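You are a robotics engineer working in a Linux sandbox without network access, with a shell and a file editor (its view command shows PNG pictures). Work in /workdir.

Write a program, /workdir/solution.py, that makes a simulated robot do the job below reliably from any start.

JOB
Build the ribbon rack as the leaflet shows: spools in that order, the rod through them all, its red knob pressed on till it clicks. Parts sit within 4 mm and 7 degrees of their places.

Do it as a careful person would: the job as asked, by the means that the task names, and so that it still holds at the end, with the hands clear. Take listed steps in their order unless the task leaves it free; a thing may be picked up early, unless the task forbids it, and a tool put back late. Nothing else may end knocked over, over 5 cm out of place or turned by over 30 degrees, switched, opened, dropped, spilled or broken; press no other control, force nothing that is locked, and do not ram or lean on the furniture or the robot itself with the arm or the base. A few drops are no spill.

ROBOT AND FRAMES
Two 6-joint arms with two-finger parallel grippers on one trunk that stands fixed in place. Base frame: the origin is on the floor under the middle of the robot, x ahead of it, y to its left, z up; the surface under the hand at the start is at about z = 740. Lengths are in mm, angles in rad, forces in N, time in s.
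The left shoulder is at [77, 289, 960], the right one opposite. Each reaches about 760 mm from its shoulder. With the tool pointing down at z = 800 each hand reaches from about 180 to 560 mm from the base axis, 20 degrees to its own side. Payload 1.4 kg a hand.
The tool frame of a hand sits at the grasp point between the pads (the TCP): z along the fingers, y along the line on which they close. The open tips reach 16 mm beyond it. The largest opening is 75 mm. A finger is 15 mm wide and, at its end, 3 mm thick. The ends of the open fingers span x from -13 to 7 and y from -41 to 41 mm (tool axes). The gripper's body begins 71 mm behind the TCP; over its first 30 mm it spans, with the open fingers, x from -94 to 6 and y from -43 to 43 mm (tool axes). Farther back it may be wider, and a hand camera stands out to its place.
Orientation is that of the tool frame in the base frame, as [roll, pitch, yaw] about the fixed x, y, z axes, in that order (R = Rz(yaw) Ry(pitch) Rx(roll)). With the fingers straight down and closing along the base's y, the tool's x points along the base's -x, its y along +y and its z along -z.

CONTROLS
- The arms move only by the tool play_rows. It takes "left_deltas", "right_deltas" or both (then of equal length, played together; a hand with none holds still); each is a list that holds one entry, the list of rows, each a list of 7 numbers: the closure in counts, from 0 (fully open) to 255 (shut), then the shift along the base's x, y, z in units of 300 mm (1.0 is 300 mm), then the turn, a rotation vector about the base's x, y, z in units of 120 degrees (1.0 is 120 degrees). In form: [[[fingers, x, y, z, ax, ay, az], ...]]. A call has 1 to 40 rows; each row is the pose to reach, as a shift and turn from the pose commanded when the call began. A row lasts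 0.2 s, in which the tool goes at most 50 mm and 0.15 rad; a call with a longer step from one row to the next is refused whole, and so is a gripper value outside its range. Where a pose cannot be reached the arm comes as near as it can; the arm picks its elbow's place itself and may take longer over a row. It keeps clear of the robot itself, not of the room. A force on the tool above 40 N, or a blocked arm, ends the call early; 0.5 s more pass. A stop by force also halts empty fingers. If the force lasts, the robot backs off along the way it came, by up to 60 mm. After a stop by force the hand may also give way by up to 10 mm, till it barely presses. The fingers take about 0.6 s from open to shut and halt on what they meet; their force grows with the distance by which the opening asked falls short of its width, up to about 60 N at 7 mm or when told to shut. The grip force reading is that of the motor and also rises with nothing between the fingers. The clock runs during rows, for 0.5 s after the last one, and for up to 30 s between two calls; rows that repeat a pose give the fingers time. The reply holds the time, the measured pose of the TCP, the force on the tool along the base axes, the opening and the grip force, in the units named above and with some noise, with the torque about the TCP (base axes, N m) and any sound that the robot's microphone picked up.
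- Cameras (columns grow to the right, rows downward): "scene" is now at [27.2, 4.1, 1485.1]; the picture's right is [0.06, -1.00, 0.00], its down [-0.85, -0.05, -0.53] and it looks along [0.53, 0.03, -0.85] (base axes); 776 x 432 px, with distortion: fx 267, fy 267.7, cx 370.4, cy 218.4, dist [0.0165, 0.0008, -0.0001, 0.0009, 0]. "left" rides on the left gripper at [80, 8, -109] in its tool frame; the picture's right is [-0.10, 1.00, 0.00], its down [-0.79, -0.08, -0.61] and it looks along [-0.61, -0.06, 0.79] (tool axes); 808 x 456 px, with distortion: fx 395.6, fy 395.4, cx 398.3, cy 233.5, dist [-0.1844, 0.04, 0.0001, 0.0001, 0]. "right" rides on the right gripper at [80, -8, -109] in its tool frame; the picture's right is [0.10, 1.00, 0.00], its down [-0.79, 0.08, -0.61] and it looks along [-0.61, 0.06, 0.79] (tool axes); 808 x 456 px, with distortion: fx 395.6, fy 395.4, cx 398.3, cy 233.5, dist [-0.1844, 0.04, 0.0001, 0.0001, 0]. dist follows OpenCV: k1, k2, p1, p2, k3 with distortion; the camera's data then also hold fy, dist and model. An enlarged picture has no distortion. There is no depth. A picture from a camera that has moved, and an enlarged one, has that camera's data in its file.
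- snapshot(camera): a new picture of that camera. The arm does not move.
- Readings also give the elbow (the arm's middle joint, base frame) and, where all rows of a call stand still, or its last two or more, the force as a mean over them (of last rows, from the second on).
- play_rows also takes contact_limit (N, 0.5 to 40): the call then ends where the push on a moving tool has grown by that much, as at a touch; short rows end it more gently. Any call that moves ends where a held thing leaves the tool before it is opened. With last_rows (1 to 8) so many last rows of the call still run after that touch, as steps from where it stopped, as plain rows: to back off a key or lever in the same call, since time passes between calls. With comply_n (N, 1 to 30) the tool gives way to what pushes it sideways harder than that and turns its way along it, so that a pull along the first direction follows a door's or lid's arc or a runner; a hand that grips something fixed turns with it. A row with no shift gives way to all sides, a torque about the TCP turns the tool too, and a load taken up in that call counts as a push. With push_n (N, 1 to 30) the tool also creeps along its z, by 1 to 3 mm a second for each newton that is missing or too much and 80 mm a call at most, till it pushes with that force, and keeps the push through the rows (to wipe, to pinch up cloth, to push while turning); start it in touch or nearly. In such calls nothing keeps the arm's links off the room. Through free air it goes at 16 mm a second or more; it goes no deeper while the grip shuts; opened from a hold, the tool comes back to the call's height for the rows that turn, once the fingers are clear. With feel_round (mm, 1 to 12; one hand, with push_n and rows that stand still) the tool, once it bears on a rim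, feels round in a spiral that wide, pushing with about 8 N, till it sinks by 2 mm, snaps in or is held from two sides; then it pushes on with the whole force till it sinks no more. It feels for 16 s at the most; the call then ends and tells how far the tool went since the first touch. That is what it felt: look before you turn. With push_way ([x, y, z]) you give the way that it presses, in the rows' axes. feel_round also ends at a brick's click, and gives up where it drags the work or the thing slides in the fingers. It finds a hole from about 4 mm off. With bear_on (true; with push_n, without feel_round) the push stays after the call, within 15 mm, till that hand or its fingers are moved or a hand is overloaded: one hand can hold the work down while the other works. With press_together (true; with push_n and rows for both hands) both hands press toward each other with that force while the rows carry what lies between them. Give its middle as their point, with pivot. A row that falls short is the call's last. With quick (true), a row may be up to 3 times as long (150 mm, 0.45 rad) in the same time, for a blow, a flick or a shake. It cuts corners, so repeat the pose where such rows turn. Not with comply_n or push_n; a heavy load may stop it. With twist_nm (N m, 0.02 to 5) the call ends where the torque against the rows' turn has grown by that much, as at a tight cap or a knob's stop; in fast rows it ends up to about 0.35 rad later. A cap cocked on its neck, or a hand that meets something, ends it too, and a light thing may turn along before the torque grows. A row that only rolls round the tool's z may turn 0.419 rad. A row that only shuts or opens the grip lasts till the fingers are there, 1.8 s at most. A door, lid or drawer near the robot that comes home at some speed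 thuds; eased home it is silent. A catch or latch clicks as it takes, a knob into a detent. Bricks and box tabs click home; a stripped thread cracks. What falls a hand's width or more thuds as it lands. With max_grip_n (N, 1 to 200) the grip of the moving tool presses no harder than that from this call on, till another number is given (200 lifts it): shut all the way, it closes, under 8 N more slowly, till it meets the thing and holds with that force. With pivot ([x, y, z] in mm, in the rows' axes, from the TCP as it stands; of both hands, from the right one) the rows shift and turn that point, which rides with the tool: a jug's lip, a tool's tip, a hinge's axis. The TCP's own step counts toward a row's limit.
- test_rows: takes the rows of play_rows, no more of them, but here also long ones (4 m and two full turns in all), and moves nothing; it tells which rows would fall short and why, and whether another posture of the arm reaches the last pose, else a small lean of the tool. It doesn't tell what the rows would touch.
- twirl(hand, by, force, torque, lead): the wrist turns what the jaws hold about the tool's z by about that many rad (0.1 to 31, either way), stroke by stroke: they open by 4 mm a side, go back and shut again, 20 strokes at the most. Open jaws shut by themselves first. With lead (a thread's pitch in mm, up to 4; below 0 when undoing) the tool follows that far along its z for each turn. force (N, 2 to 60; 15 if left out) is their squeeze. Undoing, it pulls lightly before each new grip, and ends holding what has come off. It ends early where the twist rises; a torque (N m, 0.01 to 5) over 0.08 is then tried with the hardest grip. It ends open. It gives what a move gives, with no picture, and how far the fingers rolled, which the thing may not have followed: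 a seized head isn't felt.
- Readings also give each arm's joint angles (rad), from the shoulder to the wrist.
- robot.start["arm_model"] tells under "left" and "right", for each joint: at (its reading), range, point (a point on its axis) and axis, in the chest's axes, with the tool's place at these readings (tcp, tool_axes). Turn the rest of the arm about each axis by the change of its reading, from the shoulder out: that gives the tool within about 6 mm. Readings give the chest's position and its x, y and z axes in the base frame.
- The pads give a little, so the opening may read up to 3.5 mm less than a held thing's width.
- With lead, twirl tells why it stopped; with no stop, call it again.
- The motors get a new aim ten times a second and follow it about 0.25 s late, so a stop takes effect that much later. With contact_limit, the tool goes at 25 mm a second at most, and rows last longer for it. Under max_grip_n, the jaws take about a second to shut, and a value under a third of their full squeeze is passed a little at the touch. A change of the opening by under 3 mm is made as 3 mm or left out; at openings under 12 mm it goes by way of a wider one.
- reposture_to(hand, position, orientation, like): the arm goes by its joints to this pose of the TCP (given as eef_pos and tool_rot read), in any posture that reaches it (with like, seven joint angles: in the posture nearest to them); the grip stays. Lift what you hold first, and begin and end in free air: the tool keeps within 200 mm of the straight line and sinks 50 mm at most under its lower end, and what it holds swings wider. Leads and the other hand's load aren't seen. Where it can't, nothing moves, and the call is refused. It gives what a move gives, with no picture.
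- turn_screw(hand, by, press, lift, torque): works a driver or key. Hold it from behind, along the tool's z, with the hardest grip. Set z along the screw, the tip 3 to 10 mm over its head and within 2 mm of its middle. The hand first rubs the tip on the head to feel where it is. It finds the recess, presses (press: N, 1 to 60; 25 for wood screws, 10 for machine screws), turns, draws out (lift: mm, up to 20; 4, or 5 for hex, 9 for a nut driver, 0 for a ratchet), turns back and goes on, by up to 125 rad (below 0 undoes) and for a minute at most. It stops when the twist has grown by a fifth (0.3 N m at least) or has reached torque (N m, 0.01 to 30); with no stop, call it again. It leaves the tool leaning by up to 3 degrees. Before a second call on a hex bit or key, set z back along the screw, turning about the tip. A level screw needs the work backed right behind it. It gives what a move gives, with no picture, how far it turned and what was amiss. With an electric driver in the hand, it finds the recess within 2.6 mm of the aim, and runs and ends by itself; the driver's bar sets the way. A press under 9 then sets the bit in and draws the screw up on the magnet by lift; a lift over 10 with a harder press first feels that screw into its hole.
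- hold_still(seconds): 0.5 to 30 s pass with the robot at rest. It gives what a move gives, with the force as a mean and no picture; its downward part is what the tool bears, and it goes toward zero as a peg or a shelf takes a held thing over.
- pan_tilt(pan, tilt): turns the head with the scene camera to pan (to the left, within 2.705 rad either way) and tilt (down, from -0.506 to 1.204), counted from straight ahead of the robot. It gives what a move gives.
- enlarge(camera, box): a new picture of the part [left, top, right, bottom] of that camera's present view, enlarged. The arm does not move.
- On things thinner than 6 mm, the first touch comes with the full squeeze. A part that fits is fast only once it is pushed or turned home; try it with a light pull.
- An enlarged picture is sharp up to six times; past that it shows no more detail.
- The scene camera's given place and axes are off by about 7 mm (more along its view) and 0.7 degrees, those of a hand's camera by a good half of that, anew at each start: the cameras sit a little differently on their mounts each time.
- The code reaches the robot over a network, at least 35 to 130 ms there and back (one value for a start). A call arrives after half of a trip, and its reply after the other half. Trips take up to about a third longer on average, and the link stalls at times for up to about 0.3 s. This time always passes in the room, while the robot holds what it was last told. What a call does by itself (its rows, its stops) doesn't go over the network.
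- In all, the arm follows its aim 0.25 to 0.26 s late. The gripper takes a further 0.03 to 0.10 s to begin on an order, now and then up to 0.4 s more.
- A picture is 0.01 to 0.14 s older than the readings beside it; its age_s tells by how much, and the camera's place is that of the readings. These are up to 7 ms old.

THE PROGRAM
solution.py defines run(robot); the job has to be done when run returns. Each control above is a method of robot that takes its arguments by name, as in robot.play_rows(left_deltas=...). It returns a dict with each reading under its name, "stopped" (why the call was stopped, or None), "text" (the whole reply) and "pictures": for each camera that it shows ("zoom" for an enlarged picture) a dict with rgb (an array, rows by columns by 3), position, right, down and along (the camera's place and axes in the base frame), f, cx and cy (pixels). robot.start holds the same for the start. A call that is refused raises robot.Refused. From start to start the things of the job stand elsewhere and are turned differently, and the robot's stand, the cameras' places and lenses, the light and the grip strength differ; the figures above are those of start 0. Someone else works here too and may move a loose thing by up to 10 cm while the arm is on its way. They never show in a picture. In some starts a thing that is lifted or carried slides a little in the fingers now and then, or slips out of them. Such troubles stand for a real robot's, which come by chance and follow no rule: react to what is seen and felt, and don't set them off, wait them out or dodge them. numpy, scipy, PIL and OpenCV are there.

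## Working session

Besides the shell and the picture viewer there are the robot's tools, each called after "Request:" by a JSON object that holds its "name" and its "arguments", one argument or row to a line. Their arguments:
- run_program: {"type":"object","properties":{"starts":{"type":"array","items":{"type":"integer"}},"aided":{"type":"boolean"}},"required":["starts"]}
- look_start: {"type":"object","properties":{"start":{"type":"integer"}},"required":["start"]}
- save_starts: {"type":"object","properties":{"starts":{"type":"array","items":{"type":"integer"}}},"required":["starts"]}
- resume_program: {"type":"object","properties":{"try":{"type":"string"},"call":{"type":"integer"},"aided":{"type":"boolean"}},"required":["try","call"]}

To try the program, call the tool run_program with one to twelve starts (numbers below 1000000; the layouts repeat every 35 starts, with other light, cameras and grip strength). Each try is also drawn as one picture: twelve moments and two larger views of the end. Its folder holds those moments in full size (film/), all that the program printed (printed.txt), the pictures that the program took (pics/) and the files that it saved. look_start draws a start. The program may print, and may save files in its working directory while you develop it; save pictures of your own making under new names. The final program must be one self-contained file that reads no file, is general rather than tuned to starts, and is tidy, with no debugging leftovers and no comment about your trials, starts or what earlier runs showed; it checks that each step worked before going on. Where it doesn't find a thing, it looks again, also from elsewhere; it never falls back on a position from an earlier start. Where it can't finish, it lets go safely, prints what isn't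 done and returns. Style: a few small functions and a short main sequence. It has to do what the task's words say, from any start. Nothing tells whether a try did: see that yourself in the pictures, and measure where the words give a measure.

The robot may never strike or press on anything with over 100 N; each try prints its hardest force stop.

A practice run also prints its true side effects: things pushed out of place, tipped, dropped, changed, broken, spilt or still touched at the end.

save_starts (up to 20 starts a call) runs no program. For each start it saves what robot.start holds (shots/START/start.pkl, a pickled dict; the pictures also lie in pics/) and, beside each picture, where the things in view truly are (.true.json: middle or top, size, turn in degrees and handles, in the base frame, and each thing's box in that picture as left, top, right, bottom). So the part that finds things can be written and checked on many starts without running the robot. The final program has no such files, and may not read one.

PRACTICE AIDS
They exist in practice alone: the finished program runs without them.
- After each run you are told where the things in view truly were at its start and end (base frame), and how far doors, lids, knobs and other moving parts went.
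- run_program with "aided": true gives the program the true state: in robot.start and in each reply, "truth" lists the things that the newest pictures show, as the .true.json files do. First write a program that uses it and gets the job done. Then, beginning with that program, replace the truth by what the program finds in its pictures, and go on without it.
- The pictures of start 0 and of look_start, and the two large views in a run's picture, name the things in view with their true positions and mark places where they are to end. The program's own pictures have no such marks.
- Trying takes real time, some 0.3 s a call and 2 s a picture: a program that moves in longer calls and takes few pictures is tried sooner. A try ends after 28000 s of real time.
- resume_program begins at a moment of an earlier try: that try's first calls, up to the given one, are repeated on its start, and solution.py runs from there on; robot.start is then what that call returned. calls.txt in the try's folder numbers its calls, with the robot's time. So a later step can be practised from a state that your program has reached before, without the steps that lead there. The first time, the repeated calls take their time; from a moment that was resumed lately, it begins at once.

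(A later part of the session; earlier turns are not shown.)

Request:
{"name": "run_program", "arguments": {
  "starts": [60,66,70,75,76,81,82,84,85,94,97,69],
  "aided": true
}}

```text
start 60: the program ran to its end; ended at 659 s after 548 calls; force stops 0; side effects: none; picture: runs/053_start60/film.png
truly, at the start (base frame, mm): ribbon rack base middle [563.0, -40.0, 759.0], turned 93.0 degrees; red ribbon spool middle [525.0, 209.0, 773.0], turned -5.0 degrees; yellow ribbon spool middle [403.0, 319.0, 773.0], turned -5.0 degrees; teal ribbon spool middle [533.0, 308.0, 773.0], turned -5.0 degrees; purple ribbon spool middle [395.0, 219.0, 773.0], turned -5.0 degrees; white rack end middle [568.0, -271.0, 781.0], turned -87.0 degrees; white rack end middle [571.0, -331.0, 781.0], turned -87.0 degrees; wooden ribbon rod middle [431.0, -333.0, 760.0], turned -84.0 degrees; red end knob middle [524.0, -394.0, 754.0], turned -87.0 degrees; ribbon rod tray middle [501.0, -330.0, 748.0], turned -87.0 degrees; ribbon spool tray middle [464.0, 264.0, 749.0], turned -95.0 degrees
truly, at the end (base frame, mm): ribbon rack base middle [393.0, -56.0, 759.0], turned -90.0 degrees; red ribbon spool middle [393.0, -14.0, 788.0], turned 5.0 degrees; yellow ribbon spool middle [393.0, -43.0, 787.0], turned -180.0 degrees; teal ribbon spool middle [393.0, -71.0, 788.0], turned -180.0 degrees; purple ribbon spool middle [393.0, -98.0, 788.0], turned -180.0 degrees; white rack end middle [393.0, -115.0, 781.0], turned -90.0 degrees; white rack end middle [393.0, 2.0, 781.0], turned -90.0 degrees; wooden ribbon rod middle [393.0, -55.0, 787.0], turned -180.0 degrees; red end knob middle [394.0, -131.0, 787.0], turned -180.0 degrees; ribbon rod tray middle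 [501.0, -330.0, 748.0], turned -87.0 degrees; ribbon spool tray middle [464.0, 264.0, 749.0], turned -95.0 degrees
[547] VERDICT good [0.6 1.2 1.  0.6 1.  1.5 0.  1. ]

start 66: the program ran to its end; ended at 818 s after 608 calls; force stops 0; side effects: none; picture: runs/053_start66/film.png
truly, at the start (base frame, mm): ribbon rack base middle [541.0, 141.0, 759.0], turned 171.0 degrees; red ribbon spool middle [520.0, 371.0, 773.0], turned 4.0 degrees; yellow ribbon spool middle [382.0, 461.0, 773.0], turned 4.0 degrees; teal ribbon spool middle [512.0, 471.0, 773.0], turned 4.0 degrees; purple ribbon spool middle [390.0, 361.0, 773.0], turned 4.0 degrees; white rack end middle [527.0, -85.0, 781.0], turned -83.0 degrees; white rack end middle [534.0, -145.0, 781.0], turned -83.0 degrees; wooden ribbon rod middle [394.0, -156.0, 760.0], turned -80.0 degrees; red end knob middle [491.0, -210.0, 754.0], turned -83.0 degrees; ribbon spool tray middle [451.0, 416.0, 749.0], turned -86.0 degrees; ribbon rod tray middle [464.0, -148.0, 748.0], turned -83.0 degrees
truly, at the end (base frame, mm): ribbon rack base middle [412.0, 107.0, 759.0], turned -70.0 degrees; red ribbon spool middle [397.0, 146.0, 787.0], turned -160.0 degrees; yellow ribbon spool middle [408.0, 120.0, 787.0], turned 20.0 degrees; teal ribbon spool middle [417.0, 94.0, 788.0], turned 20.0 degrees; purple ribbon spool middle [427.0, 68.0, 788.0], turned -160.0 degrees; white rack end middle [433.0, 52.0, 781.0], turned -70.0 degrees; white rack end middle [392.0, 162.0, 781.0], turned -70.0 degrees; wooden ribbon rod middle [411.0, 108.0, 787.0], turned -160.0 degrees; red end knob middle [438.0, 37.0, 787.0], turned 20.0 degrees; ribbon spool tray middle [451.0, 416.0, 749.0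], turned -86.0 degrees
[491] Trouble: the knob does not come to lie well.
[501] Trouble: the right arm did not get through.
[512] Trouble: the right arm did not get through.
[607] VERDICT good [1.1 1.  0.6 1.1 1.2 1.1 0.9 0.5]

start 70: the program ran to its end; ended at 595 s after 499 calls; force stops 0; side effects: none; picture: runs/053_start70/film.png
truly, at the start (base frame, mm): ribbon rack base middle [451.0, -31.0, 759.0], turned -150.0 degrees; red ribbon spool middle [429.0, 216.0, 773.0], turned -6.0 degrees; yellow ribbon spool middle [310.0, 329.0, 773.0], turned -6.0 degrees; teal ribbon spool middle [439.0, 315.0, 773.0], turned -6.0 degrees; purple ribbon spool middle [300.0, 230.0, 773.0], turned -6.0 degrees; white rack end middle [464.0, -261.0, 781.0], turned -104.0 degrees; white rack end middle [450.0, -319.0, 781.0], turned -104.0 degrees; wooden ribbon rod middle [315.0, -281.0, 760.0], turned -100.0 degrees; red end knob middle [388.0, -366.0, 754.0], turned -104.0 degrees; ribbon rod tray middle [384.0, -298.0, 748.0], turned -104.0 degrees; ribbon spool tray middle [369.0, 273.0, 749.0], turned -96.0 degrees; roller handle middle [590.0, -261.0, 765.0], turned -90.0 degrees; iron type holder middle [590.0, 240.0, 750.0], turned -90.0 degrees
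truly, at the end (base frame, mm): ribbon rack base middle [406.0, -28.0, 759.0], turned -91.0 degrees; red ribbon spool middle [406.0, 14.0, 787.0], turned -1.0 degrees; yellow ribbon spool middle [406.0, -13.0, 787.0], turned -1.0 degrees; teal ribbon spool middle [406.0, -42.0, 787.0], turned 179.0 degrees; purple ribbon spool middle [405.0, -69.0, 787.0], turned 180.0 degrees; white rack end middle [406.0, -87.0, 781.0], turned -90.0 degrees; white rack end middle [406.0, 31.0, 781.0], turned -90.0 degrees; wooden ribbon rod middle [406.0, -27.0, 787.0], turned 180.0 degrees; red end knob middle [406.0, -103.0, 787.0], turned 180.0 degrees; ribbon rod tray middle [383.0, -298.0, 748.0], turned -104.0 degrees; ribbon spool tray middle [369.0, 273.0, 749.0], turned -96.0 degrees
[498] VERDICT good [1.  1.  0.6 1.5 1.  1.7 1.  1. ]

start 75: the program ran to its end; ended at 605 s after 543 calls; force stops 0; side effects: none; picture: runs/053_start75/film.png
truly, at the start (base frame, mm): ribbon rack base middle [558.0, 28.0, 759.0], turned 60.0 degrees; red ribbon spool middle [586.0, 231.0, 773.0], turned 4.0 degrees; yellow ribbon spool middle [449.0, 322.0, 773.0], turned 4.0 degrees; teal ribbon spool middle [579.0, 331.0, 773.0], turned 4.0 degrees; purple ribbon spool middle [457.0, 222.0, 773.0], turned 4.0 degrees; white rack end middle [587.0, -192.0, 781.0], turned -98.0 degrees; white rack end middle [579.0, -252.0, 781.0], turned -98.0 degrees; wooden ribbon rod middle [441.0, -228.0, 760.0], turned -94.0 degrees; red end knob middle [522.0, -305.0, 754.0], turned -98.0 degrees; ribbon spool tray middle [518.0, 276.0, 749.0], turned -86.0 degrees; ribbon rod tray middle [510.0, -238.0, 748.0], turned -98.0 degrees
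truly, at the end (base frame, mm): ribbon rack base middle [449.0, 22.0, 759.0], turned -80.0 degrees; red ribbon spool middle [442.0, 63.0, 788.0], turned 10.0 degrees; yellow ribbon spool middle [447.0, 36.0, 788.0], turned -170.0 degrees; teal ribbon spool middle [452.0, 8.0, 787.0], turned 10.0 degrees; purple ribbon spool middle [456.0, -20.0, 788.0], turned -170.0 degrees; white rack end middle [459.0, -37.0, 781.0], turned -80.0 degrees; white rack end middle [439.0, 80.0, 781.0], turned -80.0 degrees; wooden ribbon rod middle [449.0, 23.0, 787.0], turned -170.0 degrees; red end knob middle [462.0, -52.0, 787.0], turned -170.0 degrees; ribbon spool tray middle [517.0, 276.0, 749.0], turned -86.0 degrees; ribbon rod tray middle [510.0, -238.0, 748.0], turned -98.0 degrees
[542] VERDICT good [1.  0.7 0.7 0.7 1.  1.2 0.9 0.3]

start 76: the program ran to its end; ended at 596 s after 503 calls; force stops 0; side effects: none; picture: runs/053_start76/film.png
truly, at the start (base frame, mm): ribbon rack base middle [477.0, 141.0, 759.0], turned 160.0 degrees; red ribbon spool middle [484.0, 339.0, 773.0], turned -4.0 degrees; yellow ribbon spool middle [360.0, 446.0, 773.0], turned -4.0 degrees; teal ribbon spool middle [490.0, 438.0, 773.0], turned -4.0 degrees; purple ribbon spool middle [354.0, 347.0, 773.0], turned -4.0 degrees; white rack end middle [473.0, -111.0, 781.0], turned -77.0 degrees; white rack end middle [487.0, -170.0, 781.0], turned -77.0 degrees; wooden ribbon rod middle [349.0, -197.0, 760.0], turned -74.0 degrees; red end knob middle [452.0, -240.0, 754.0], turned -77.0 degrees; ribbon spool tray middle [422.0, 392.0, 749.0], turned -94.0 degrees; ribbon rod tray middle [417.0, -181.0, 748.0], turned -77.0 degrees; iron type holder middle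 [640.0, 340.0, 750.0], turned -90.0 degrees
truly, at the end (base frame, mm): ribbon rack base middle [397.0, 81.0, 759.0], turned -69.0 degrees; red ribbon spool middle [382.0, 120.0, 788.0], turned -160.0 degrees; yellow ribbon spool middle [392.0, 94.0, 788.0], turned 21.0 degrees; teal ribbon spool middle [401.0, 68.0, 787.0], turned 21.0 degrees; purple ribbon spool middle [411.0, 42.0, 788.0], turned 21.0 degrees; white rack end middle [418.0, 26.0, 781.0], turned -69.0 degrees; white rack end middle [376.0, 137.0, 781.0], turned -69.0 degrees; wooden ribbon rod middle [396.0, 83.0, 787.0], turned -159.0 degrees; red end knob middle [423.0, 12.0, 787.0], turned -159.0 degrees; ribbon spool tray middle [423.0, 392.0, 749.0], turned -93.0 degrees; ribbon rod tray middle [417.0, -181.0, 748.0], turned -77.0 degrees
[502] VERDICT good [0.8 0.5 1.2 1.4 1.6 1.3 0.2 0.9]

start 81: the program ran to its end; ended at 602 s after 533 calls; force stops 0; side effects: none; picture: runs/053_start81/film.png
truly, at the start (base frame, mm): ribbon rack base middle [466.0, 34.0, 759.0], turned -165.0 degrees; red ribbon spool middle [505.0, 249.0, 773.0], turned -1.0 degrees; yellow ribbon spool middle [377.0, 351.0, 773.0], turned -1.0 degrees; teal ribbon spool middle [507.0, 349.0, 773.0], turned -1.0 degrees; purple ribbon spool middle [375.0, 251.0, 773.0], turned -1.0 degrees; white rack end middle [521.0, -189.0, 781.0], turned -81.0 degrees; white rack end middle [530.0, -248.0, 781.0], turned -81.0 degrees; wooden ribbon rod middle [391.0, -265.0, 760.0], turned -78.0 degrees; red end knob middle [490.0, -315.0, 754.0], turned -81.0 degrees; ribbon rod tray middle [460.0, -254.0, 748.0], turned -81.0 degrees; ribbon spool tray middle [441.0, 300.0, 749.0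], turned -91.0 degrees; roller handle middle [690.0, -211.0, 765.0], turned -90.0 degrees
truly, at the end (base frame, mm): ribbon rack base middle [401.0, -9.0, 759.0], turned -80.0 degrees; red ribbon spool middle [394.0, 33.0, 788.0], turned 10.0 degrees; yellow ribbon spool middle [399.0, 5.0, 787.0], turned 10.0 degrees; teal ribbon spool middle [404.0, -22.0, 787.0], turned -170.0 degrees; purple ribbon spool middle [409.0, -50.0, 787.0], turned -170.0 degrees; white rack end middle [412.0, -67.0, 781.0], turned -80.0 degrees; white rack end middle [391.0, 50.0, 781.0], turned -80.0 degrees; wooden ribbon rod middle [401.0, -7.0, 787.0], turned 10.0 degrees; red end knob middle [415.0, -81.0, 787.0], turned -170.0 degrees; ribbon spool tray middle [442.0, 300.0, 749.0], turned -91.0 degrees; ribbon rod tray middle [461.0, -254.0, 748.0], turned -81.0 degrees
[532] VERDICT good [0.7 0.7 1.2 1.1 1.4 2.  0.8 0.9]

start 82: the program ran to its end; ended at 599 s after 501 calls; force stops 0; side effects: none; picture: runs/053_start82/film.png
truly, at the start (base frame, mm): ribbon rack base middle [514.0, -52.0, 759.0], turned 52.0 degrees; red ribbon spool middle [572.0, 188.0, 773.0], turned 5.0 degrees; yellow ribbon spool middle [434.0, 276.0, 773.0], turned 5.0 degrees; teal ribbon spool middle [563.0, 287.0, 773.0], turned 5.0 degrees; purple ribbon spool middle [443.0, 176.0, 773.0], turned 5.0 degrees; white rack end middle [594.0, -288.0, 781.0], turned -104.0 degrees; white rack end middle [580.0, -346.0, 781.0], turned -104.0 degrees; wooden ribbon rod middle [445.0, -307.0, 760.0], turned -101.0 degrees; red end knob middle [517.0, -392.0, 754.0], turned -104.0 degrees; ribbon rod tray middle [513.0, -324.0, 748.0], turned -104.0 degrees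; ribbon spool tray middle [503.0, 232.0, 749.0], turned -85.0 degrees
truly, at the end (base frame, mm): ribbon rack base middle [439.0, -25.0, 759.0], turned -80.0 degrees; red ribbon spool middle [432.0, 16.0, 787.0], turned 10.0 degrees; yellow ribbon spool middle [437.0, -12.0, 788.0], turned -170.0 degrees; teal ribbon spool middle [442.0, -38.0, 787.0], turned 10.0 degrees; purple ribbon spool middle [447.0, -66.0, 788.0], turned -170.0 degrees; white rack end middle [450.0, -83.0, 781.0], turned -80.0 degrees; white rack end middle [429.0, 33.0, 781.0], turned -79.0 degrees; wooden ribbon rod middle [439.0, -24.0, 787.0], turned -169.0 degrees; red end knob middle [453.0, -99.0, 788.0], turned -169.0 degrees; ribbon rod tray middle [513.0, -324.0, 748.0], turned -104.0 degrees; ribbon spool tray middle [503.0, 232.0, 749.0], turned -85.0 degrees
[500] VERDICT good [1.  1.1 1.2 1.1 1.  1.2 0.8 0.3]

start 84: the program ran to its end; ended at 691 s after 577 calls; force stops 0; side effects: none; picture: runs/053_start84/film.png
truly, at the start (base frame, mm): ribbon rack base middle [423.0, 160.0, 759.0], turned 144.0 degrees; red ribbon spool middle [476.0, 350.0, 773.0], turned 4.0 degrees; yellow ribbon spool middle [340.0, 442.0, 773.0], turned 4.0 degrees; teal ribbon spool middle [469.0, 450.0, 773.0], turned 4.0 degrees; purple ribbon spool middle [346.0, 342.0, 773.0], turned 4.0 degrees; white rack end middle [516.0, -78.0, 781.0], turned -97.0 degrees; white rack end middle [508.0, -137.0, 781.0], turned -97.0 degrees; wooden ribbon rod middle [370.0, -115.0, 760.0], turned -94.0 degrees; red end knob middle [451.0, -190.0, 754.0], turned -97.0 degrees; ribbon spool tray middle [408.0, 396.0, 749.0], turned -86.0 degrees; ribbon rod tray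 middle [439.0, -123.0, 748.0], turned -97.0 degrees; iron type holder middle [640.0, 390.0, 750.0], turned -90.0 degrees
truly, at the end (base frame, mm): ribbon rack base middle [431.0, 131.0, 759.0], turned -70.0 degrees; red ribbon spool middle [417.0, 171.0, 788.0], turned 20.0 degrees; yellow ribbon spool middle [427.0, 144.0, 787.0], turned 20.0 degrees; teal ribbon spool middle [436.0, 118.0, 787.0], turned 20.0 degrees; purple ribbon spool middle [445.0, 92.0, 787.0], turned 20.0 degrees; white rack end middle [451.0, 76.0, 781.0], turned -70.0 degrees; white rack end middle [411.0, 187.0, 781.0], turned -70.0 degrees; wooden ribbon rod middle [430.0, 133.0, 787.0], turned 20.0 degrees; red end knob middle [457.0, 61.0, 787.0], turned -160.0 degrees; ribbon spool tray middle [407.0, 396.0, 749.0], turned -86.0 degrees
[576] VERDICT good [0.7 1.  0.6 1.1 1.6 1.1 0.5 0.6]

start 85: the program ran to its end; ended at 608 s after 520 calls; force stops 0; side effects: none; picture: runs/053_start85/film.png
truly, at the start (base frame, mm): ribbon rack base middle [572.0, 16.0, 759.0], turned 26.0 degrees; red ribbon spool middle [573.0, 221.0, 773.0], turned -8.0 degrees; yellow ribbon spool middle [458.0, 339.0, 773.0], turned -8.0 degrees; teal ribbon spool middle [587.0, 320.0, 773.0], turned -8.0 degrees; purple ribbon spool middle [444.0, 240.0, 773.0], turned -8.0 degrees; white rack end middle [595.0, -260.0, 781.0], turned -99.0 degrees; white rack end middle [586.0, -319.0, 781.0], turned -99.0 degrees; wooden ribbon rod middle [448.0, -291.0, 760.0], turned -96.0 degrees; red end knob middle [527.0, -370.0, 754.0], turned -99.0 degrees; ribbon spool tray middle [515.0, 280.0, 749.0], turned -98.0 degrees; ribbon rod tray middle [517.0, -303.0,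 748.0], turned -99.0 degrees
truly, at the end (base frame, mm): ribbon rack base middle [444.0, 15.0, 759.0], turned -80.0 degrees; red ribbon spool middle [437.0, 56.0, 788.0], turned 19.0 degrees; yellow ribbon spool middle [442.0, 28.0, 787.0], turned -170.0 degrees; teal ribbon spool middle [447.0, 1.0, 787.0], turned 10.0 degrees; purple ribbon spool middle [452.0, -26.0, 787.0], turned 10.0 degrees; white rack end middle [455.0, -43.0, 781.0], turned -79.0 degrees; white rack end middle [434.0, 73.0, 781.0], turned -79.0 degrees; wooden ribbon rod middle [444.0, 16.0, 787.0], turned -169.0 degrees; red end knob middle [458.0, -58.0, 787.0], turned -169.0 degrees; ribbon rod tray middle [517.0, -303.0, 748.0], turned -99.0 degrees; ribbon spool tray middle [516.0, 280.0, 749.0], turned -98.0 degrees
[50] Trouble: the base is not where it was expected.
[519] VERDICT good [1.  1.1 0.7 1.1 1.  1.5 0.8 0.3]

start 94: the program ran to its end; ended at 314 s after 211 calls; force stops 0; side effects: none; picture: runs/053_start94/film.png
truly, at the start (base frame, mm): ribbon rack base middle [374.0, 8.0, 759.0], turned 153.0 degrees; red ribbon spool middle [424.0, 243.0, 773.0], turned -8.0 degrees; yellow ribbon spool middle [310.0, 361.0, 773.0], turned -8.0 degrees; teal ribbon spool middle [438.0, 342.0, 773.0], turned -8.0 degrees; purple ribbon spool middle [295.0, 262.0, 773.0], turned -8.0 degrees; white rack end middle [436.0, -212.0, 781.0], turned -99.0 degrees; white rack end middle [427.0, -272.0, 781.0], turned -99.0 degrees; wooden ribbon rod middle [289.0, -245.0, 760.0], turned -96.0 degrees; red end knob middle [368.0, -323.0, 754.0], turned -99.0 degrees; ribbon spool tray middle [367.0, 302.0, 749.0], turned -98.0 degrees; ribbon rod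 tray middle [358.0, -256.0, 748.0], turned -99.0 degrees; iron type holder middle [590.0, 290.0, 750.0], turned -90.0 degrees; roller handle middle [590.0, -211.0, 765.0], turned -90.0 degrees
truly, at the end (base frame, mm): ribbon rack base middle [430.0, -3.0, 759.0], turned -81.0 degrees; red ribbon spool middle [424.0, 243.0, 773.0], turned -8.0 degrees; yellow ribbon spool middle [310.0, 361.0, 773.0], turned -8.0 degrees; teal ribbon spool middle [438.0, 342.0, 773.0], turned -8.0 degrees; purple ribbon spool middle [295.0, 262.0, 773.0], turned -8.0 degrees; white rack end middle [439.0, -62.0, 781.0], turned -81.0 degrees; white rack end middle [416.0, 61.0, 771.0], turned -81.0 degrees; wooden ribbon rod middle [289.0, -245.0, 760.0], turned -88.0 degrees; red end knob middle [368.0, -323.0, 754.0], turned -99.0 degrees; ribbon spool tray middle [367.0, 302.0, 749.0], turned -98.0 degrees; ribbon rod tray middle [358.0, -256.0, 748.0], turned -99.0 degrees; iron type holder middle [590.0, 290.0, 750.0], turned -90.0 degrees
[132] Trouble: the end left the right hand.
[153] Trouble: the end is out of reach.
[171] Trouble: the end is out of reach.
[189] Trouble: the end is out of reach.
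[208] Trouble: the end is out of reach.
[208] Not done: second end, spool 1, spool 2, spool 3, spool 4, rod, knob, last look.
[210] VERDICT BAD [204.7 369.6 359.3 338.3 282.2 259.4   0.8  12.5]

start 97: the program ran to its end; ended at 565 s after 498 calls; force stops 0; side effects: none; picture: runs/053_start97/film.png
truly, at the start (base frame, mm): ribbon rack base middle [481.0, 24.0, 759.0], turned 60.0 degrees; red ribbon spool middle [480.0, 247.0, 773.0], turned 4.0 degrees; yellow ribbon spool middle [343.0, 337.0, 773.0], turned 4.0 degrees; teal ribbon spool middle [473.0, 347.0, 773.0], turned 4.0 degrees; purple ribbon spool middle [350.0, 237.0, 773.0], turned 4.0 degrees; white rack end middle [475.0, -227.0, 781.0], turned -93.0 degrees; white rack end middle [472.0, -287.0, 781.0], turned -93.0 degrees; wooden ribbon rod middle [332.0, -275.0, 760.0], turned -89.0 degrees; red end knob middle [419.0, -344.0, 754.0], turned -93.0 degrees; ribbon rod tray middle [402.0, -279.0, 748.0], turned -93.0 degrees; ribbon spool tray middle [411.0, 292.0, 749.0], turned -86.0 degrees; roller handle middle [640.0, -211.0, 765.0], turned -90.0 degrees
truly, at the end (base frame, mm): ribbon rack base middle [374.0, -24.0, 759.0], turned -90.0 degrees; red ribbon spool middle [374.0, 18.0, 787.0], turned 0.0 degrees; yellow ribbon spool middle [374.0, -10.0, 787.0], turned 0.0 degrees; teal ribbon spool middle [374.0, -38.0, 787.0], turned 0.0 degrees; purple ribbon spool middle [374.0, -66.0, 788.0], turned -180.0 degrees; white rack end middle [374.0, -83.0, 781.0], turned -90.0 degrees; white rack end middle [373.0, 35.0, 781.0], turned -90.0 degrees; wooden ribbon rod middle [374.0, -22.0, 787.0], turned 1.0 degrees; red end knob middle [374.0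, -98.0, 787.0], turned -180.0 degrees; ribbon rod tray middle [402.0, -279.0, 748.0], turned -93.0 degrees; ribbon spool tray middle [412.0, 292.0, 749.0], turned -86.0 degrees
[497] VERDICT good [0.6 0.5 0.5 0.6 1.4 1.1 0.  1. ]

start 69: the program ran to its end; ended at 601 s after 507 calls; force stops 0; side effects: none; picture: runs/053_start69/film.png
truly, at the start (base frame, mm): ribbon rack base middle [458.0, 59.0, 759.0], turned 126.0 degrees; red ribbon spool middle [423.0, 271.0, 773.0], turned -3.0 degrees; yellow ribbon spool middle [299.0, 378.0, 773.0], turned -3.0 degrees; teal ribbon spool middle [428.0, 371.0, 773.0], turned -3.0 degrees; purple ribbon spool middle [293.0, 278.0, 773.0], turned -3.0 degrees; white rack end middle [464.0, -132.0, 781.0], turned -93.0 degrees; white rack end middle [461.0, -192.0, 781.0], turned -93.0 degrees; wooden ribbon rod middle [322.0, -180.0, 760.0], turned -90.0 degrees; red end knob middle [408.0, -250.0, 754.0], turned -93.0 degrees; ribbon rod tray middle [391.0, -184.0, 748.0], turned -93.0 degrees; ribbon spool tray middle [361.0, 324.0, 749.0], turned -93.0 degrees; iron type holder middle [590.0, 290.0, 750.0], turned -90.0 degrees; roller handle middle [590.0, -211.0, 765.0], turned -90.0 degrees; ribbon rack leaflet middle [749.0, 101.0, 873.0], turned -91.0 degrees
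truly, at the end (base frame, mm): ribbon rack base middle [404.0, 68.0, 759.0], turned -69.0 degrees; red ribbon spool middle [388.0, 107.0, 788.0], turned -158.0 degrees; yellow ribbon spool middle [399.0, 81.0, 788.0], turned 21.0 degrees; teal ribbon spool middle [409.0, 56.0, 787.0], turned 21.0 degrees; purple ribbon spool middle [419.0, 29.0, 787.0], turned 21.0 degrees; white rack end middle [425.0, 13.0, 781.0], turned -68.0 degrees; white rack end middle [382.0, 123.0, 781.0], turned -68.0 degrees; wooden ribbon rod middle [403.0, 69.0, 787.0], turned -158.0 degrees; red end knob middle [432.0, -1.0, 787.0], turned -158.0 degrees; ribbon spool tray middle [361.0, 324.0, 749.0], turned -93.0 degrees; ribbon rod tray middle [391.0, -184.0, 748.0], turned -93.0 degrees
[506] VERDICT good [1.1 0.5 1.3 0.8 1.2 1.7 0.2 0.9]
```

```bash
cd /workdir && sed -n '/fit_end -1/,$p' runs/053_start94/log.txt | cut -c1-190 | head -64; echo -----; sed -n '/fit_knob/,$p' runs/053_start66/log.txt | grep -v "head \|tint" | cut -c1-190 | head -150
```

```text
[117 153s] >> fit_end -1
[118 159s]   = choose ('right', 'end', 1.08, 'z', array([ 5., -1., -9.]), 'yaw', -7, 'to', array([410.9,  62.5, 788.1]), array([  2., -10.,  -0.]))
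[118 159s] >> fetch right end  36
[122 164s]      tint white 0.93
[122 164s]  look 53 right end ok 0.81 0.30 [-1.7 -0.7  0.9  0.4  0.5 -0.2] chi 1
[124 166s]  look 54 right end ok 0.82 -0.01 [-0.6  0.5 -0.4  0.2  0.3 -0.1] chi 1
[126 168s]  look 55 right end ok 0.78 -0.47 [-1.1  0.5 -0.1  0.1  0.2  0. ] chi 1
[128 169s]  look 56 right end ok 0.79 -0.80 [-0.2  0.4  0.3 -0.   0.1  0. ] chi 1
[130 171s]    grip right 7.5
[132 177s]    STOP play_rows stopped in row 17 (right hand): the held thing left the tool; the commanded pose is now the measured one
[132 177s] PRINT Trouble: the end left the right hand.
[132 177s] >> get_clear
[133 178s]    call {'contact_limit': 40} F [[0.2, -0.5, 0.2]]
[134 179s]    call {'contact_limit': 40} F [[-0.1, -0.3, -0.1]]
[139 187s]  look 57 head base ok 0.64 0.64 [23.2 13.4  0.4 -0.  -0.   2. ] chi 1
[140 187s]  look 58 head base ok 0.65 0.65 [-0.3  0.1  0.4 -0.  -0.   2. ] chi 0
[141 187s]  look 59 head base ok 0.68 0.49 [-0.3  0.1  0.4 -0.1 -0.  -0. ] chi 1
[142 187s]      tint red 0.54
[142 187s]  look 60 head red spool ok 0.76 0.76 [ -5.3 -12.2  -3.8   0.4  -0.1   1.9] chi 1
[143 187s]      tint yellow 0.42
[143 187s]  look 61 head yellow spool ok 0.82 0.82 [ -3.3 -16.4  -5.3   0.5  -0.1   1.9] chi 1
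[144 187s]      tint teal 0.46
[144 187s]  look 62 head teal spool ok 0.81 0.81 [ -5.2 -15.2  -5.4   0.4  -0.1   1.8] chi 1
[145 187s]      tint purple 0.51
[145 187s]  look 63 head purple spool ok 0.81 0.80 [ -3.9 -12.   -4.4   0.5  -0.1   1.9] chi 1
[146 187s]      tint white 0.4
[146 187s]  look 64 head end ok 0.53 0.51 [ 1.2  0.2  0.7  0.1 -0.3  1.5] chi 0
[147 187s]      tint white 0.6
[147 187s]  look 65 head end FAIL 0.28 0.27 [ 25.8 -17.1  -5.9  -3.4  -6.   -3.6] chi 8
[148 187s]      tint white 0.44
[148 187s]  look 66 head end ok 0.56 0.47 [ 3.9  4.3  0.7 -0.5 -0.3  1.6] chi 0
[149 187s]      tint white 0.41
[149 187s]  look 67 head end ok 0.55 0.39 [   2.3 -116.8   -8.6   -0.3   -1.6   -1.1] chi 18
[150 187s]  look 68 head rod ok 0.80 0.60 [ 1.  -9.   0.7 -0.2  0.   0.3] chi 0
[151 187s]      tint red 1.0
[151 187s]  look 69 head knob ok 0.79 0.63 [ 4.  -4.  -2.5  0.8  0.1  0. ] chi 0
[151 187s] >> fit_end -1
[151 187s]   = choose ('right', 'end', inf, 'z', array([ 1., 10., -0.]), 'yaw', -5, 'to', array([411. ,  63. , 788.1]), array([  2., -10.,  -0.]))
[151 187s] >> relay end   
[151 187s]   = choose ('left', 'end', inf, 'z', array([-2., 10., -0.]), 'yaw', -55, 'to', array([312.6,  45.4, 782. ]), array([10.,  0.,  0.]))
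[151 187s]   = choose ('left', 'end', inf, 'z', array([-2., 10., -0.]), 'yaw', -55, 'to', array([312.6,  45.4, 782. ]), array([10.,  0.,  0.]))
[151 187s]   = choose ('right', 'end', inf, 'z', array([-2., 10., -0.]), 'yaw', -55, 'to', array([312.6,  45.4, 782. ]), array([10.,  0.,  0.]))
[151 187s]   = choose ('right', 'end', inf, 'z', array([-2., 10., -0.]), 'yaw', -55, 'to', array([312.6,  45.4, 782. ]), array([10.,  0.,  0.]))
[151 187s] >> empty_hands
[151 187s] >> get_clear
[152 214s]    call {'contact_limit': 40} F [[0.3, 0.0, -0.5]]
[153 215s]    call {'contact_limit': 40} F [[-1.1, 1.7, -1.2]]
[153 215s] PRINT Trouble: the end is out of reach.
[153 215s] >> get_clear
[154 216s]    call {'contact_limit': 40} F [[1.0, -1.0, 0.0]]
[155 217s]    call {'contact_limit': 40} F [[-1.2, -0.2, -0.1]]
[157 217s]  look 70 head base ok 0.65 0.65 [22.5 14.4  0.3  0.  -0.   2. ] chi 1
[158 217s]  look 71 head base ok 0.65 0.65 [-0.1 -0.   0.3 -0.  -0.   6.1] chi 1
[159 217s]  look 72 head base ok 0.68 0.68 [-0.1 -0.   0.2 -0.  -0.  -0. ] chi 0
[160 217s]      tint red 0.55
[160 217s]  look 73 head red spool ok 0.76 0.76 [ -5.2 -12.   -3.6   0.5  -0.1   1.9] chi 1
[161 217s]      tint yellow 0.42
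[161 217s]  look 74 head yellow spool ok 0.82 0.82 [ -3.2 -16.4  -5.    0.6  -0.1   1.9] chi 1
[162 217s]      tint teal 0.46
[162 217s]  look 75 head teal spool ok 0.81 0.81 [ -4.8 -14.9  -5.2   0.5  -0.1   1.8] chi 1
[163 217s]      tint purple 0.52
[163 217s]  look 76 head purple spool ok 0.80 0.80 [ -3.6 -12.1  -4.1   0.5  -0.1   1.9] chi 1
[164 217s]      tint white 0.44
[164 217s]  look 77 head end ok 0.54 0.44 [ 1.4  0.3  1.  -0.4 -0.3  1.6] chi 0
-----
[418 512s] >> fit_knob
[418 512s] >> bring_knob
[418 512s]   = choose ('right', 'knob', inf, 'z', array([ 7.,  0., -7.]), 'yaw', -1, 'to', array([434.1,  11.8, 788.2]), array([ 3., -9., -0.]))
[420 523s] >> relay knob   
[420 523s]   = choose ('left', 'knob', inf, 'z', array([10.,  0., -0.]), 'yaw', -61, 'to', array([285.2, 127.9, 740. ]), array([ 0.,  0., 10.]))
[420 523s]   = choose ('left', 'knob', inf, 'z', array([10.,  0., -0.]), 'yaw', -61, 'to', array([285.2, 127.9, 740. ]), array([ 0.,  0., 10.]))
[420 523s]   = choose ('right', 'knob', 4.13, 'z', array([ 2., -3., -9.]), 'yaw', -60, 'to', array([326.2,  15.1, 740. ]), array([ 0.,  0., 10.]))
[420 523s]   = choose ('right', 'knob', 7.04, 'z', array([ 2., -3., -9.]), 'yaw', -60, 'to', array([326.2,  15.1, 740. ]), array([ 0.,  0., 10.]))
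[420 523s] >> fetch right knob  45.5
[424 546s]  look 204 right knob ok 0.80 0.28 [-7.2 -5.4 -0.6 -1.2  0.1  0.5] chi 2
[426 548s]  look 205 right knob ok 0.80 -0.02 [-0.5 -0.3 -0.  -0.4 -0.1 -0.3] chi 0
[428 550s]  look 206 right knob ok 0.79 -0.01 [-0.6  0.5 -0.2 -0.3  0.1 -0.1] chi 1
[430 551s]  look 207 right knob ok 0.80 0.16 [ 0.   0.8  0.3 -0.1 -0.1 -0.3] chi 1
[432 553s]  look 208 right knob ok 0.78 0.19 [-0.1  1.2  0.3 -0.1 -0.1 -0. ] chi 3
[434 554s]  look 209 right knob ok 0.80 0.79 [-0.3 -0.5  0.3 -0.2  0.  -0.1] chi 2
[436 556s]    grip right 20.5
[439 562s]  look 210 right knob ok 0.79 0.04 [-0.3 -0.2  0.2  0.6 -0.1 -0. ] chi 0
[441 566s]    call {'contact_limit': 8} F [[0.4, 0.3, 2.3]]
[445 570s]  look 211 right knob ok 0.80 0.24 [ 1.9 -0.5 -1.   0.2  0.  -0.1] chi 0
[447 575s]   = choose ('right', 'knob', inf, 'z', array([ 7.,  0., -7.]), 'yaw', 0, 'to', array([434.1,  11.8, 788.2]), array([ 3., -9., -0.]))
[447 575s] >> relay knob   
[447 575s]   = choose ('left', 'knob', 4.19, 'z', array([ 2., -3., -9.]), 'yaw', -60, 'to', array([326.1,  15.1, 740. ]), array([ 0.,  0., 10.]))
[447 575s]   = choose ('left', 'knob', 7.09, 'z', array([ 2., -3., -9.]), 'yaw', -60, 'to', array([326.1,  15.1, 740. ]), array([ 0.,  0., 10.]))
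[447 575s]   = choose ('right', 'knob', 4.15, 'z', array([ 0.,  3., -9.]), 'yaw', 90, 'to', array([326.1,  15.1, 740. ]), array([ 0.,  0., 10.]))
[447 575s]   = choose ('right', 'knob', 7.05, 'z', array([ 0.,  3., -9.]), 'yaw', 90, 'to', array([326.1,  15.1, 740. ]), array([ 0.,  0., 10.]))
[447 575s] >> fetch right knob  45.5
[451 601s]  look 213 right knob ok 0.86 0.24 [-1.   1.4 -0.2  0.2 -0.   0.1] chi 0
[453 602s]  look 214 right knob ok 0.87 0.03 [ 0.1 -0.3  0.2  0.3 -0.   0.1] chi 0
[455 604s]  look 215 right knob ok 0.82 0.07 [-0.8 -0.  -0.5  0.   0.   0.1] chi 1
[457 606s]  look 216 right knob ok 0.79 0.10 [-1.   0.6  0.   0.1 -0.   0.1] chi 4
[459 608s]    grip right 20.5
[462 615s]  look 217 right knob ok 0.77 0.01 [-0.  -0.9  0.3 -0.6  0.1 -0.1] chi 1
[464 618s]    call {'contact_limit': 8} F [[-0.1, -0.3, 4.6]]
[468 622s]  look 218 right knob ok 0.81 0.23 [ 0.4  1.8  0.3  0.1 -0.2 -0. ] chi 0
[470 628s]   = choose ('right', 'knob', inf, 'z', array([ 7.,  0., -7.]), 'yaw', 0, 'to', array([434.1,  11.8, 788.2]), array([ 3., -9., -0.]))
[470 628s] >> relay knob   
[470 628s]   = choose ('left', 'knob', 4.18, 'z', array([ 3.,  2., -9.]), 'yaw', 30, 'to', array([326. ,  15.1, 740. ]), array([ 0.,  0., 10.]))
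[470 628s]   = choose ('left', 'knob', 7.09, 'z', array([ 2., -3., -9.]), 'yaw', -60, 'to', array([326. ,  15.1, 740. ]), array([ 0.,  0., 10.]))
[470 628s]   = choose ('right', 'knob', 4.15, 'z', array([ 2.,  3., -9.]), 'yaw', 60, 'to', array([326. ,  15.1, 740. ]), array([ 0.,  0., 10.]))
[470 628s]   = choose ('right', 'knob', 7.05, 'z', array([ 1.,  3., -9.]), 'yaw', 75, 'to', array([326. ,  15.1, 740. ]), array([ 0.,  0., 10.]))
[470 628s] >> fetch right knob  45.5
[474 652s]  look 220 right knob ok 0.84 0.24 [ 0.6  0.4 -0.2  0.1  0.1  0. ] chi 0
[476 654s]  look 221 right knob ok 0.87 0.12 [-1.1 -0.  -0.   0.1 -0.   0.1] chi 1
[478 656s]  look 222 right knob ok 0.80 0.12 [-1.2  0.4 -0.4 -0.  -0.1  0.2] chi 2
[480 658s]    grip right 20.7
[483 665s]  look 223 right knob ok 0.79 0.05 [-0.1  0.2  0.8 -0.2 -0.1  0. ] chi 0
[485 668s]    STOP play_rows stopped in row 5 (right hand): the force on the tool changed by as much as was asked; the commanded pose now lies on the row's line, as far along as the tool got
[485 668s]    call {'contact_limit': 8} F [[-1.1, -0.8, 0.5]]
[489 672s]  look 224 right knob ok 0.82 0.22 [ 1.2 -0.   0.7  0.4  0.1 -0. ] chi 0
[491 678s] PRINT Trouble: the knob does not come to lie well.
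[491 678s] >> get_clear
[492 679s]    call {'contact_limit': 40} F [[-1.0, -0.5, -0.8]]
[493 680s]    call {'contact_limit': 40} F [[-1.6, 1.4, -0.7]]
[496 680s] >> fit_knob
[496 680s] >> bring_knob
[496 680s]   = choose ('right', 'knob', 1.61, 'z', array([ 6., -4., -7.]), 'yaw', -30, 'to', array([434. ,  11.3, 788. ]), array([ 3., -9., -0.]))
[496 680s] >> fetch right knob  45
[500 689s]  look 228 right knob ok 0.85 0.21 [-0.3 -1.2 -2.  -0.2  0.3 -0. ] chi 0
[501 690s]    SHORT right [ 17.7 -49.  -54.4  -0.8  -0.4   0.2] right hand out of reach, approached as far as the arm can: row 1 (row 1: the arm would meet the robot's body; short by 23.0 mm
[501 690s] PRINT Trouble: the right arm did not get through.
[501 690s] >> get_clear
[502 691s]    call {'contact_limit': 40} F [[0.1, -0.2, 0.1]]
[503 692s]    call {'contact_limit': 40} F [[-0.2, 0.1, 0.9]]
[507 697s] >> fit_knob
[507 697s] >> bring_knob
[507 697s]   = choose ('right', 'knob', 1.61, 'z', array([ 6., -4., -7.]), 'yaw', -30, 'to', array([433.9,  11.3, 788. ]), array([ 3., -9., -0.]))
[507 697s] >> fetch right knob  45
[510 706s]    SHORT right [-1.3 -1.2 -6.   0.  -0.3 -0.2] right hand out of reach, approached as far as the arm can: row 22 (row 22: the arm would meet the robot's body; short by 8.0 mm and 
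[511 706s]  look 231 right knob ok 0.83 0.25 [ 0.5  0.2 -0.8  0.1  0.1 -0. ] chi 0
[512 708s]    SHORT right [ 15.6 -48.6 -53.5   0.1  -0.4  -0.1] right hand out of reach, approached as far as the arm can: row 1 (row 1: the arm would meet the robot's body; short by 23.0 mm
[512 708s] PRINT Trouble: the right arm did not get through.
[512 708s] >> get_clear
[513 709s]    call {'contact_limit': 40} F [[0.7, -0.2, 0.0]]
[514 710s]    call {'contact_limit': 40} F [[-0.1, 0.2, 0.1]]
[515 715s]    SHORT right [1.5 6.2 2.5 0.3 0.5 0.3] right joints allow a turn about the tool's z of: [2.618, -1.571]
[518 715s] >> fit_knob
[518 715s] >> bring_knob
[518 715s]   = choose ('right', 'knob', 1.69, 'z', array([ 2.,  7., -7.]), 'yaw', 75, 'to', array([433.9,  11.3, 788. ]), array([ 3., -9., -0.]))
[518 715s] >> fetch right knob  45
[522 724s]  look 234 right knob ok 0.85 0.24 [ 1.3 -0.1 -1.8  0.1  0.1 -0.1] chi 0
[524 726s]  look 235 right knob ok 0.83 0.22 [-0.7  1.   0.5  0.2  0.1  0.2] chi 1
[526 728s]  look 236 right knob ok 0.56 0.11 [ 0.7 -0.1 -0.1  0.2 -0.  -0.6] chi 1
[528 729s]  look 237 right knob FAIL -0.14 -0.14 [ 4.3  3.8  5.4  0.4 -0.3  0.4] chi 46
[530 731s]  look 238 right knob FAIL 0.03 0.03 [ 4.3  3.7  4.9  0.5 -0.5  0.3] chi 21
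[532 734s]    grip right 20.7
[537 748s]  look 239 left knob ok 0.74 0.22 [ 2.   3.2  2.2 -0.7 -0.7  4.5] chi 3
[538 748s]  look 240 right knob ok 0.77 0.59 [-0.6 -1.8  0.5  0.3  0.   1. ] chi 2
[539 748s]  look 241 left base ok 0.81 0.44 [-1.1 -2.1  0.7 -0.1  0.3 -0.2] chi 1
[540 748s]  look 242 left knob ok 0.83 0.83 [ 0.3 -0.1 -0.3  0.  -0.   0.2] chi 1
[541 748s]  look 243 right base ok 0.86 0.25 [ 0.2  0.9 -0.1  0.4 -0.5  0.1] chi 2
[542 748s]  look 244 right knob ok 0.75 0.75 [-0.  -0.1  0.2  0.   0.   0. ] chi 0
[543 752s]   = offset ('knob', array([ 0.5, -0.5, -1.1, -0.5,  0.2, -0. ]))
[544 754s]   = offset ('knob', array([-0.5, -0.1, -0.3, -0. ,  0.1,  0. ]))
[545 754s]  look 245 left base ok 0.79 0.79 [-0.3  0.1 -0.2  0.1  0.1 -0. ] chi 4
[546 754s]  look 246 left knob ok 0.84 0.84 [ 0.2 -0.7  0.  -0.   0.1 -0.1] chi 1
[547 754s]  look 247 right base ok 0.84 0.84 [-1.2  0.3  0.1 -0.   0.   0.2] chi 3
[548 754s]  look 248 right knob ok 0.76 0.76 [-0.  -0.   0.2 -0.  -0.   0.1] chi 0
[548 754s]   = offset ('knob', array([ 0.8,  0.5, -0.5, -0. ,  0. , -0.1]))
[548 754s] >> take_hold left rod 
[552 761s]  look 249 left base ok 0.79 0.38 [-5.2 -1.  -2.5  0.4 -0.2 -0.5] chi 5
[553 761s]  look 250 left rod ok 0.78 0.03 [-0.   0.3 -0.  -0.1 -0.  -0.1] chi 0
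[555 764s]  look 251 left base ok 0.81 0.44 [-0.9 -1.2  0.4 -0.1  0.  -0.1] chi 3
[556 764s]  look 252 left rod ok 0.79 0.79 [-0.   0.1 -0.1 -0.1 -0.   0. ] chi 2
[558 766s]  look 253 left base ok 0.81 0.47 [-0.2 -0.1 -0.  -0.   0.   0. ] chi 0
[559 766s]  look 254 left rod ok 0.74 0.74 [ 0.1 -0.  -0.1 -0.1 -0.   0. ] chi 1
[562 770s]    grip left 20.3
[562 770s] >> slip_on
[563 770s]  look 255 right base ok 0.84 0.84 [-0.2 -0.3 -0.4 -0.   0.  -0. ] chi 7
[564 770s]  look 256 right end ok 0.84 0.84 [-0.4 -0.5 -0.6  0.2  0.1 -0. ] chi 4
[565 772s]   = offset ('knob', array([-0.2,  0.2,  0.1, -0. ,  0. , -0.2]))
[566 772s]  look 257 right base ok 0.86 0.86 [ 0.3  0.6  0.4  0.  -0.1 -0.1] chi 1
[567 772s]  look 258 right knob ok 0.77 0.77 [-0.  -0.   0.2 -0.1 -0.  -0. ] chi 0
[567 772s]   = offset ('knob', array([ 0.2, -0.2, -0.2, -0.1, -0. , -0.2]))
[568 775s]    call {'contact_limit': 8} F [[-1.2, -0.4, -1.0]]
[570 776s]  look 259 right base ok 0.80 0.34 [-0.2  0.1 -0.4 -0.1  0.  -0. ] chi 0
[571 776s]  look 260 right knob ok 0.73 0.22 [-0.  -0.1  0.4 -0.1 -0.  -0.1] chi 0
[572 776s]  look 261 left base ok 0.81 0.40 [ 0.7  0.2  0.5 -0.  -0.1  0.2] chi 1
[572 776s] >> squeeze
[582 789s]    SOUND heard snap
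[588 797s]    STOP play_rows stopped in row 3 (left hand): the force on the tool changed by as much as was asked; the commanded pose now lies on the row's line, as far along as the tool got
[588 797s]    call {'contact_limit': 8} F [[-0.6, 0.7, 3.0]]
[591 801s] >> inspect
[595 811s]   = offset ('end', array([ 0.1,  0.1, -0.5, -0. ,  0.4,  0.2]))
[597 811s]   = offset ('end', array([ 0.5,  0.2, -0.5, -0.4,  1. ,  0.3]))
[599 811s]   = offset ('red spool', array([ 0.3,  0.1, -1.1,  0. ,  0.3,  0.2]))
[601 811s]   = offset ('yellow spool', array([ 0.7,  0.4, -0.6,  0. ,  0.3,  0.1]))
[603 811s]   = offset ('teal spool', array([ 0.9,  0.4, -1.2, -0. , -1.2, -0.8]))
[605 811s]   = offset ('purple spool', array([-0.5,  0.3, -1. ,  0. ,  0.3,  0.2]))
[607 811s]   = offset ('knob', array([ 0.3, -0.6, -0.3,  0. , -0.1,  0. ]))
[607 811s] PRINT VERDICT good [1.1 1.  0.6 1.1 1.2 1.1 0.9 0.5]
[607 811s] offsets left [ 0.6  0.1  0.4  2.4  0.3 -3.2]
[607 811s] offsets right [-0.4 -0.1  0.6  3.8  1.3  1.4]
```

```bash
cd /workdir && grep -h -A1 "tint white" runs/053_*/log.txt | grep -v "^--" | paste - - | awk '{print $10, $12,$13, $5}' | sort | awk '{k=$1" "$2; a[k]=a[k]" "$3"/"$4} END{for(k in a) print k, a[k]}' | cut -c1-1500
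```

```text
[15.4 0.2  -1.6/head
[-5.6 0.8  0.1/head
[-15.4 -0.4  -0.6/head
[-14.8 -0.8  -0.9/head
[-0.7 1.3  0./right
[ 0.2  0.7/head
[-9.1 -2.  -1.6/head
[-3.6 -1.8  -0.9/right
[-26.6 1.5  -0.1/head
[-0.8 -2.3  0.5/right
[ 2.6  -1.6/head
[ 0.3  1./head 1.1/head
[ -5.  2.5/right
[ -44.3  -1.8/head
[ -2.7  5.5/head
[-3.6 4.7  1.1/right
[-22. -0.7  0.4/head
[-0.4 1.1  -0./head
[ 2.7  -0.3/head
[ -0.5  -5.2/right
[47.7 1.  0.8/head
[21.3 0.6  -0.3/head
[-1.7 0.9  0.4/right
[ -1.1  0.4/right
[-3. 0.  -0.4/head
[-18.2 -4.1  -0.8/head
[-13.6 -0.8  -0.5/head
[-11.8 -0.8  -1.3/head
[-0.1 -0.2  -0.7/right
[ 0.6  -3.6/right
[ -17.1  -5.9/head
[-3.2 -0.9  -0./right
[-22.2 -0.2  0.5/head
[ -22.8  -0.9/head
0.0 0.0  / / / / / / / / / / / / / / / / / / /
head ok  0.66/0.87 0.67/0.88 0.68/0.77 0.70/0.52 0.79/0.86
[14.2 -2.8  -1.2/head
[-26.6 4.  1.2/head
[-15.2 -0.6  -0.9/head
[-12.3 -5.5  -1.9/head
[-1. 1.  -0./head
[ 0.  1.1/head 1.1/head
[-1.4 1.4  0.6/right
[-0.8 0.9  0.2/right
[ 1.4  -1.4/right
[ 1.  -2.9/right
[ 0.9  1.7/right
[ -4.3  -1.9/right
[ -14.6  -0.8/head
[ -12.3  -0.2/head
[-8.6 -0.2  -0.3/head
[-6.6 0.1  -0.6/head
[-3.5 2.3  0.7/right
[-3. 5.4  1.8/right
[-27.5 1.7  -0.1/head
[-0.6 0.9  -0.1/head
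[ 4.3  0.7/head
[ -43.2  1.2/head
[ -14.7  -0.2/head
0.26 0.0  /
0.2 0.0  /
[18.2 -0.3  -0.5/head
[-18.7 -4.3  -0.8/head
[ -26.5  0.9/head
[20.8 -0.5  0./head
[17.4 -0.4  -1.4/head
[-52.5 1.6  -3.7/head
[-48.2 -3.6  -6.9/head
[-13.8 -0.5  -1.5/head
[-12.8 -0.5  -0.2/head
[-1. -2.4  -0.3/right
[ -21.5  1./head
[ -17.7  -5.6/head
[ -116.8  -8.6/head
[-4.4 -0.6  1.2/right
[-18.5 -1.3  -7.2/head
[-0.9 1.  0.1/head
[-0.3 1.3  0.5/right
[ -43.5  -0.5/head -0.7/head
[ -4.7  -0.5/head
right ok  0.74/0.88 0.74/0.89
head FAIL  0.05/0.11 0.24/0.13 0.24/0.13 0.27/0.32 0.27/0.37 0.31/0.03 0.31/0.59 0.35/0.12
[39.1 0.6  -0.8/head
[-16. -1.4  -0.7/head
[-0.5 -3.3  -0.6/head
[ 4.7  0./head
```

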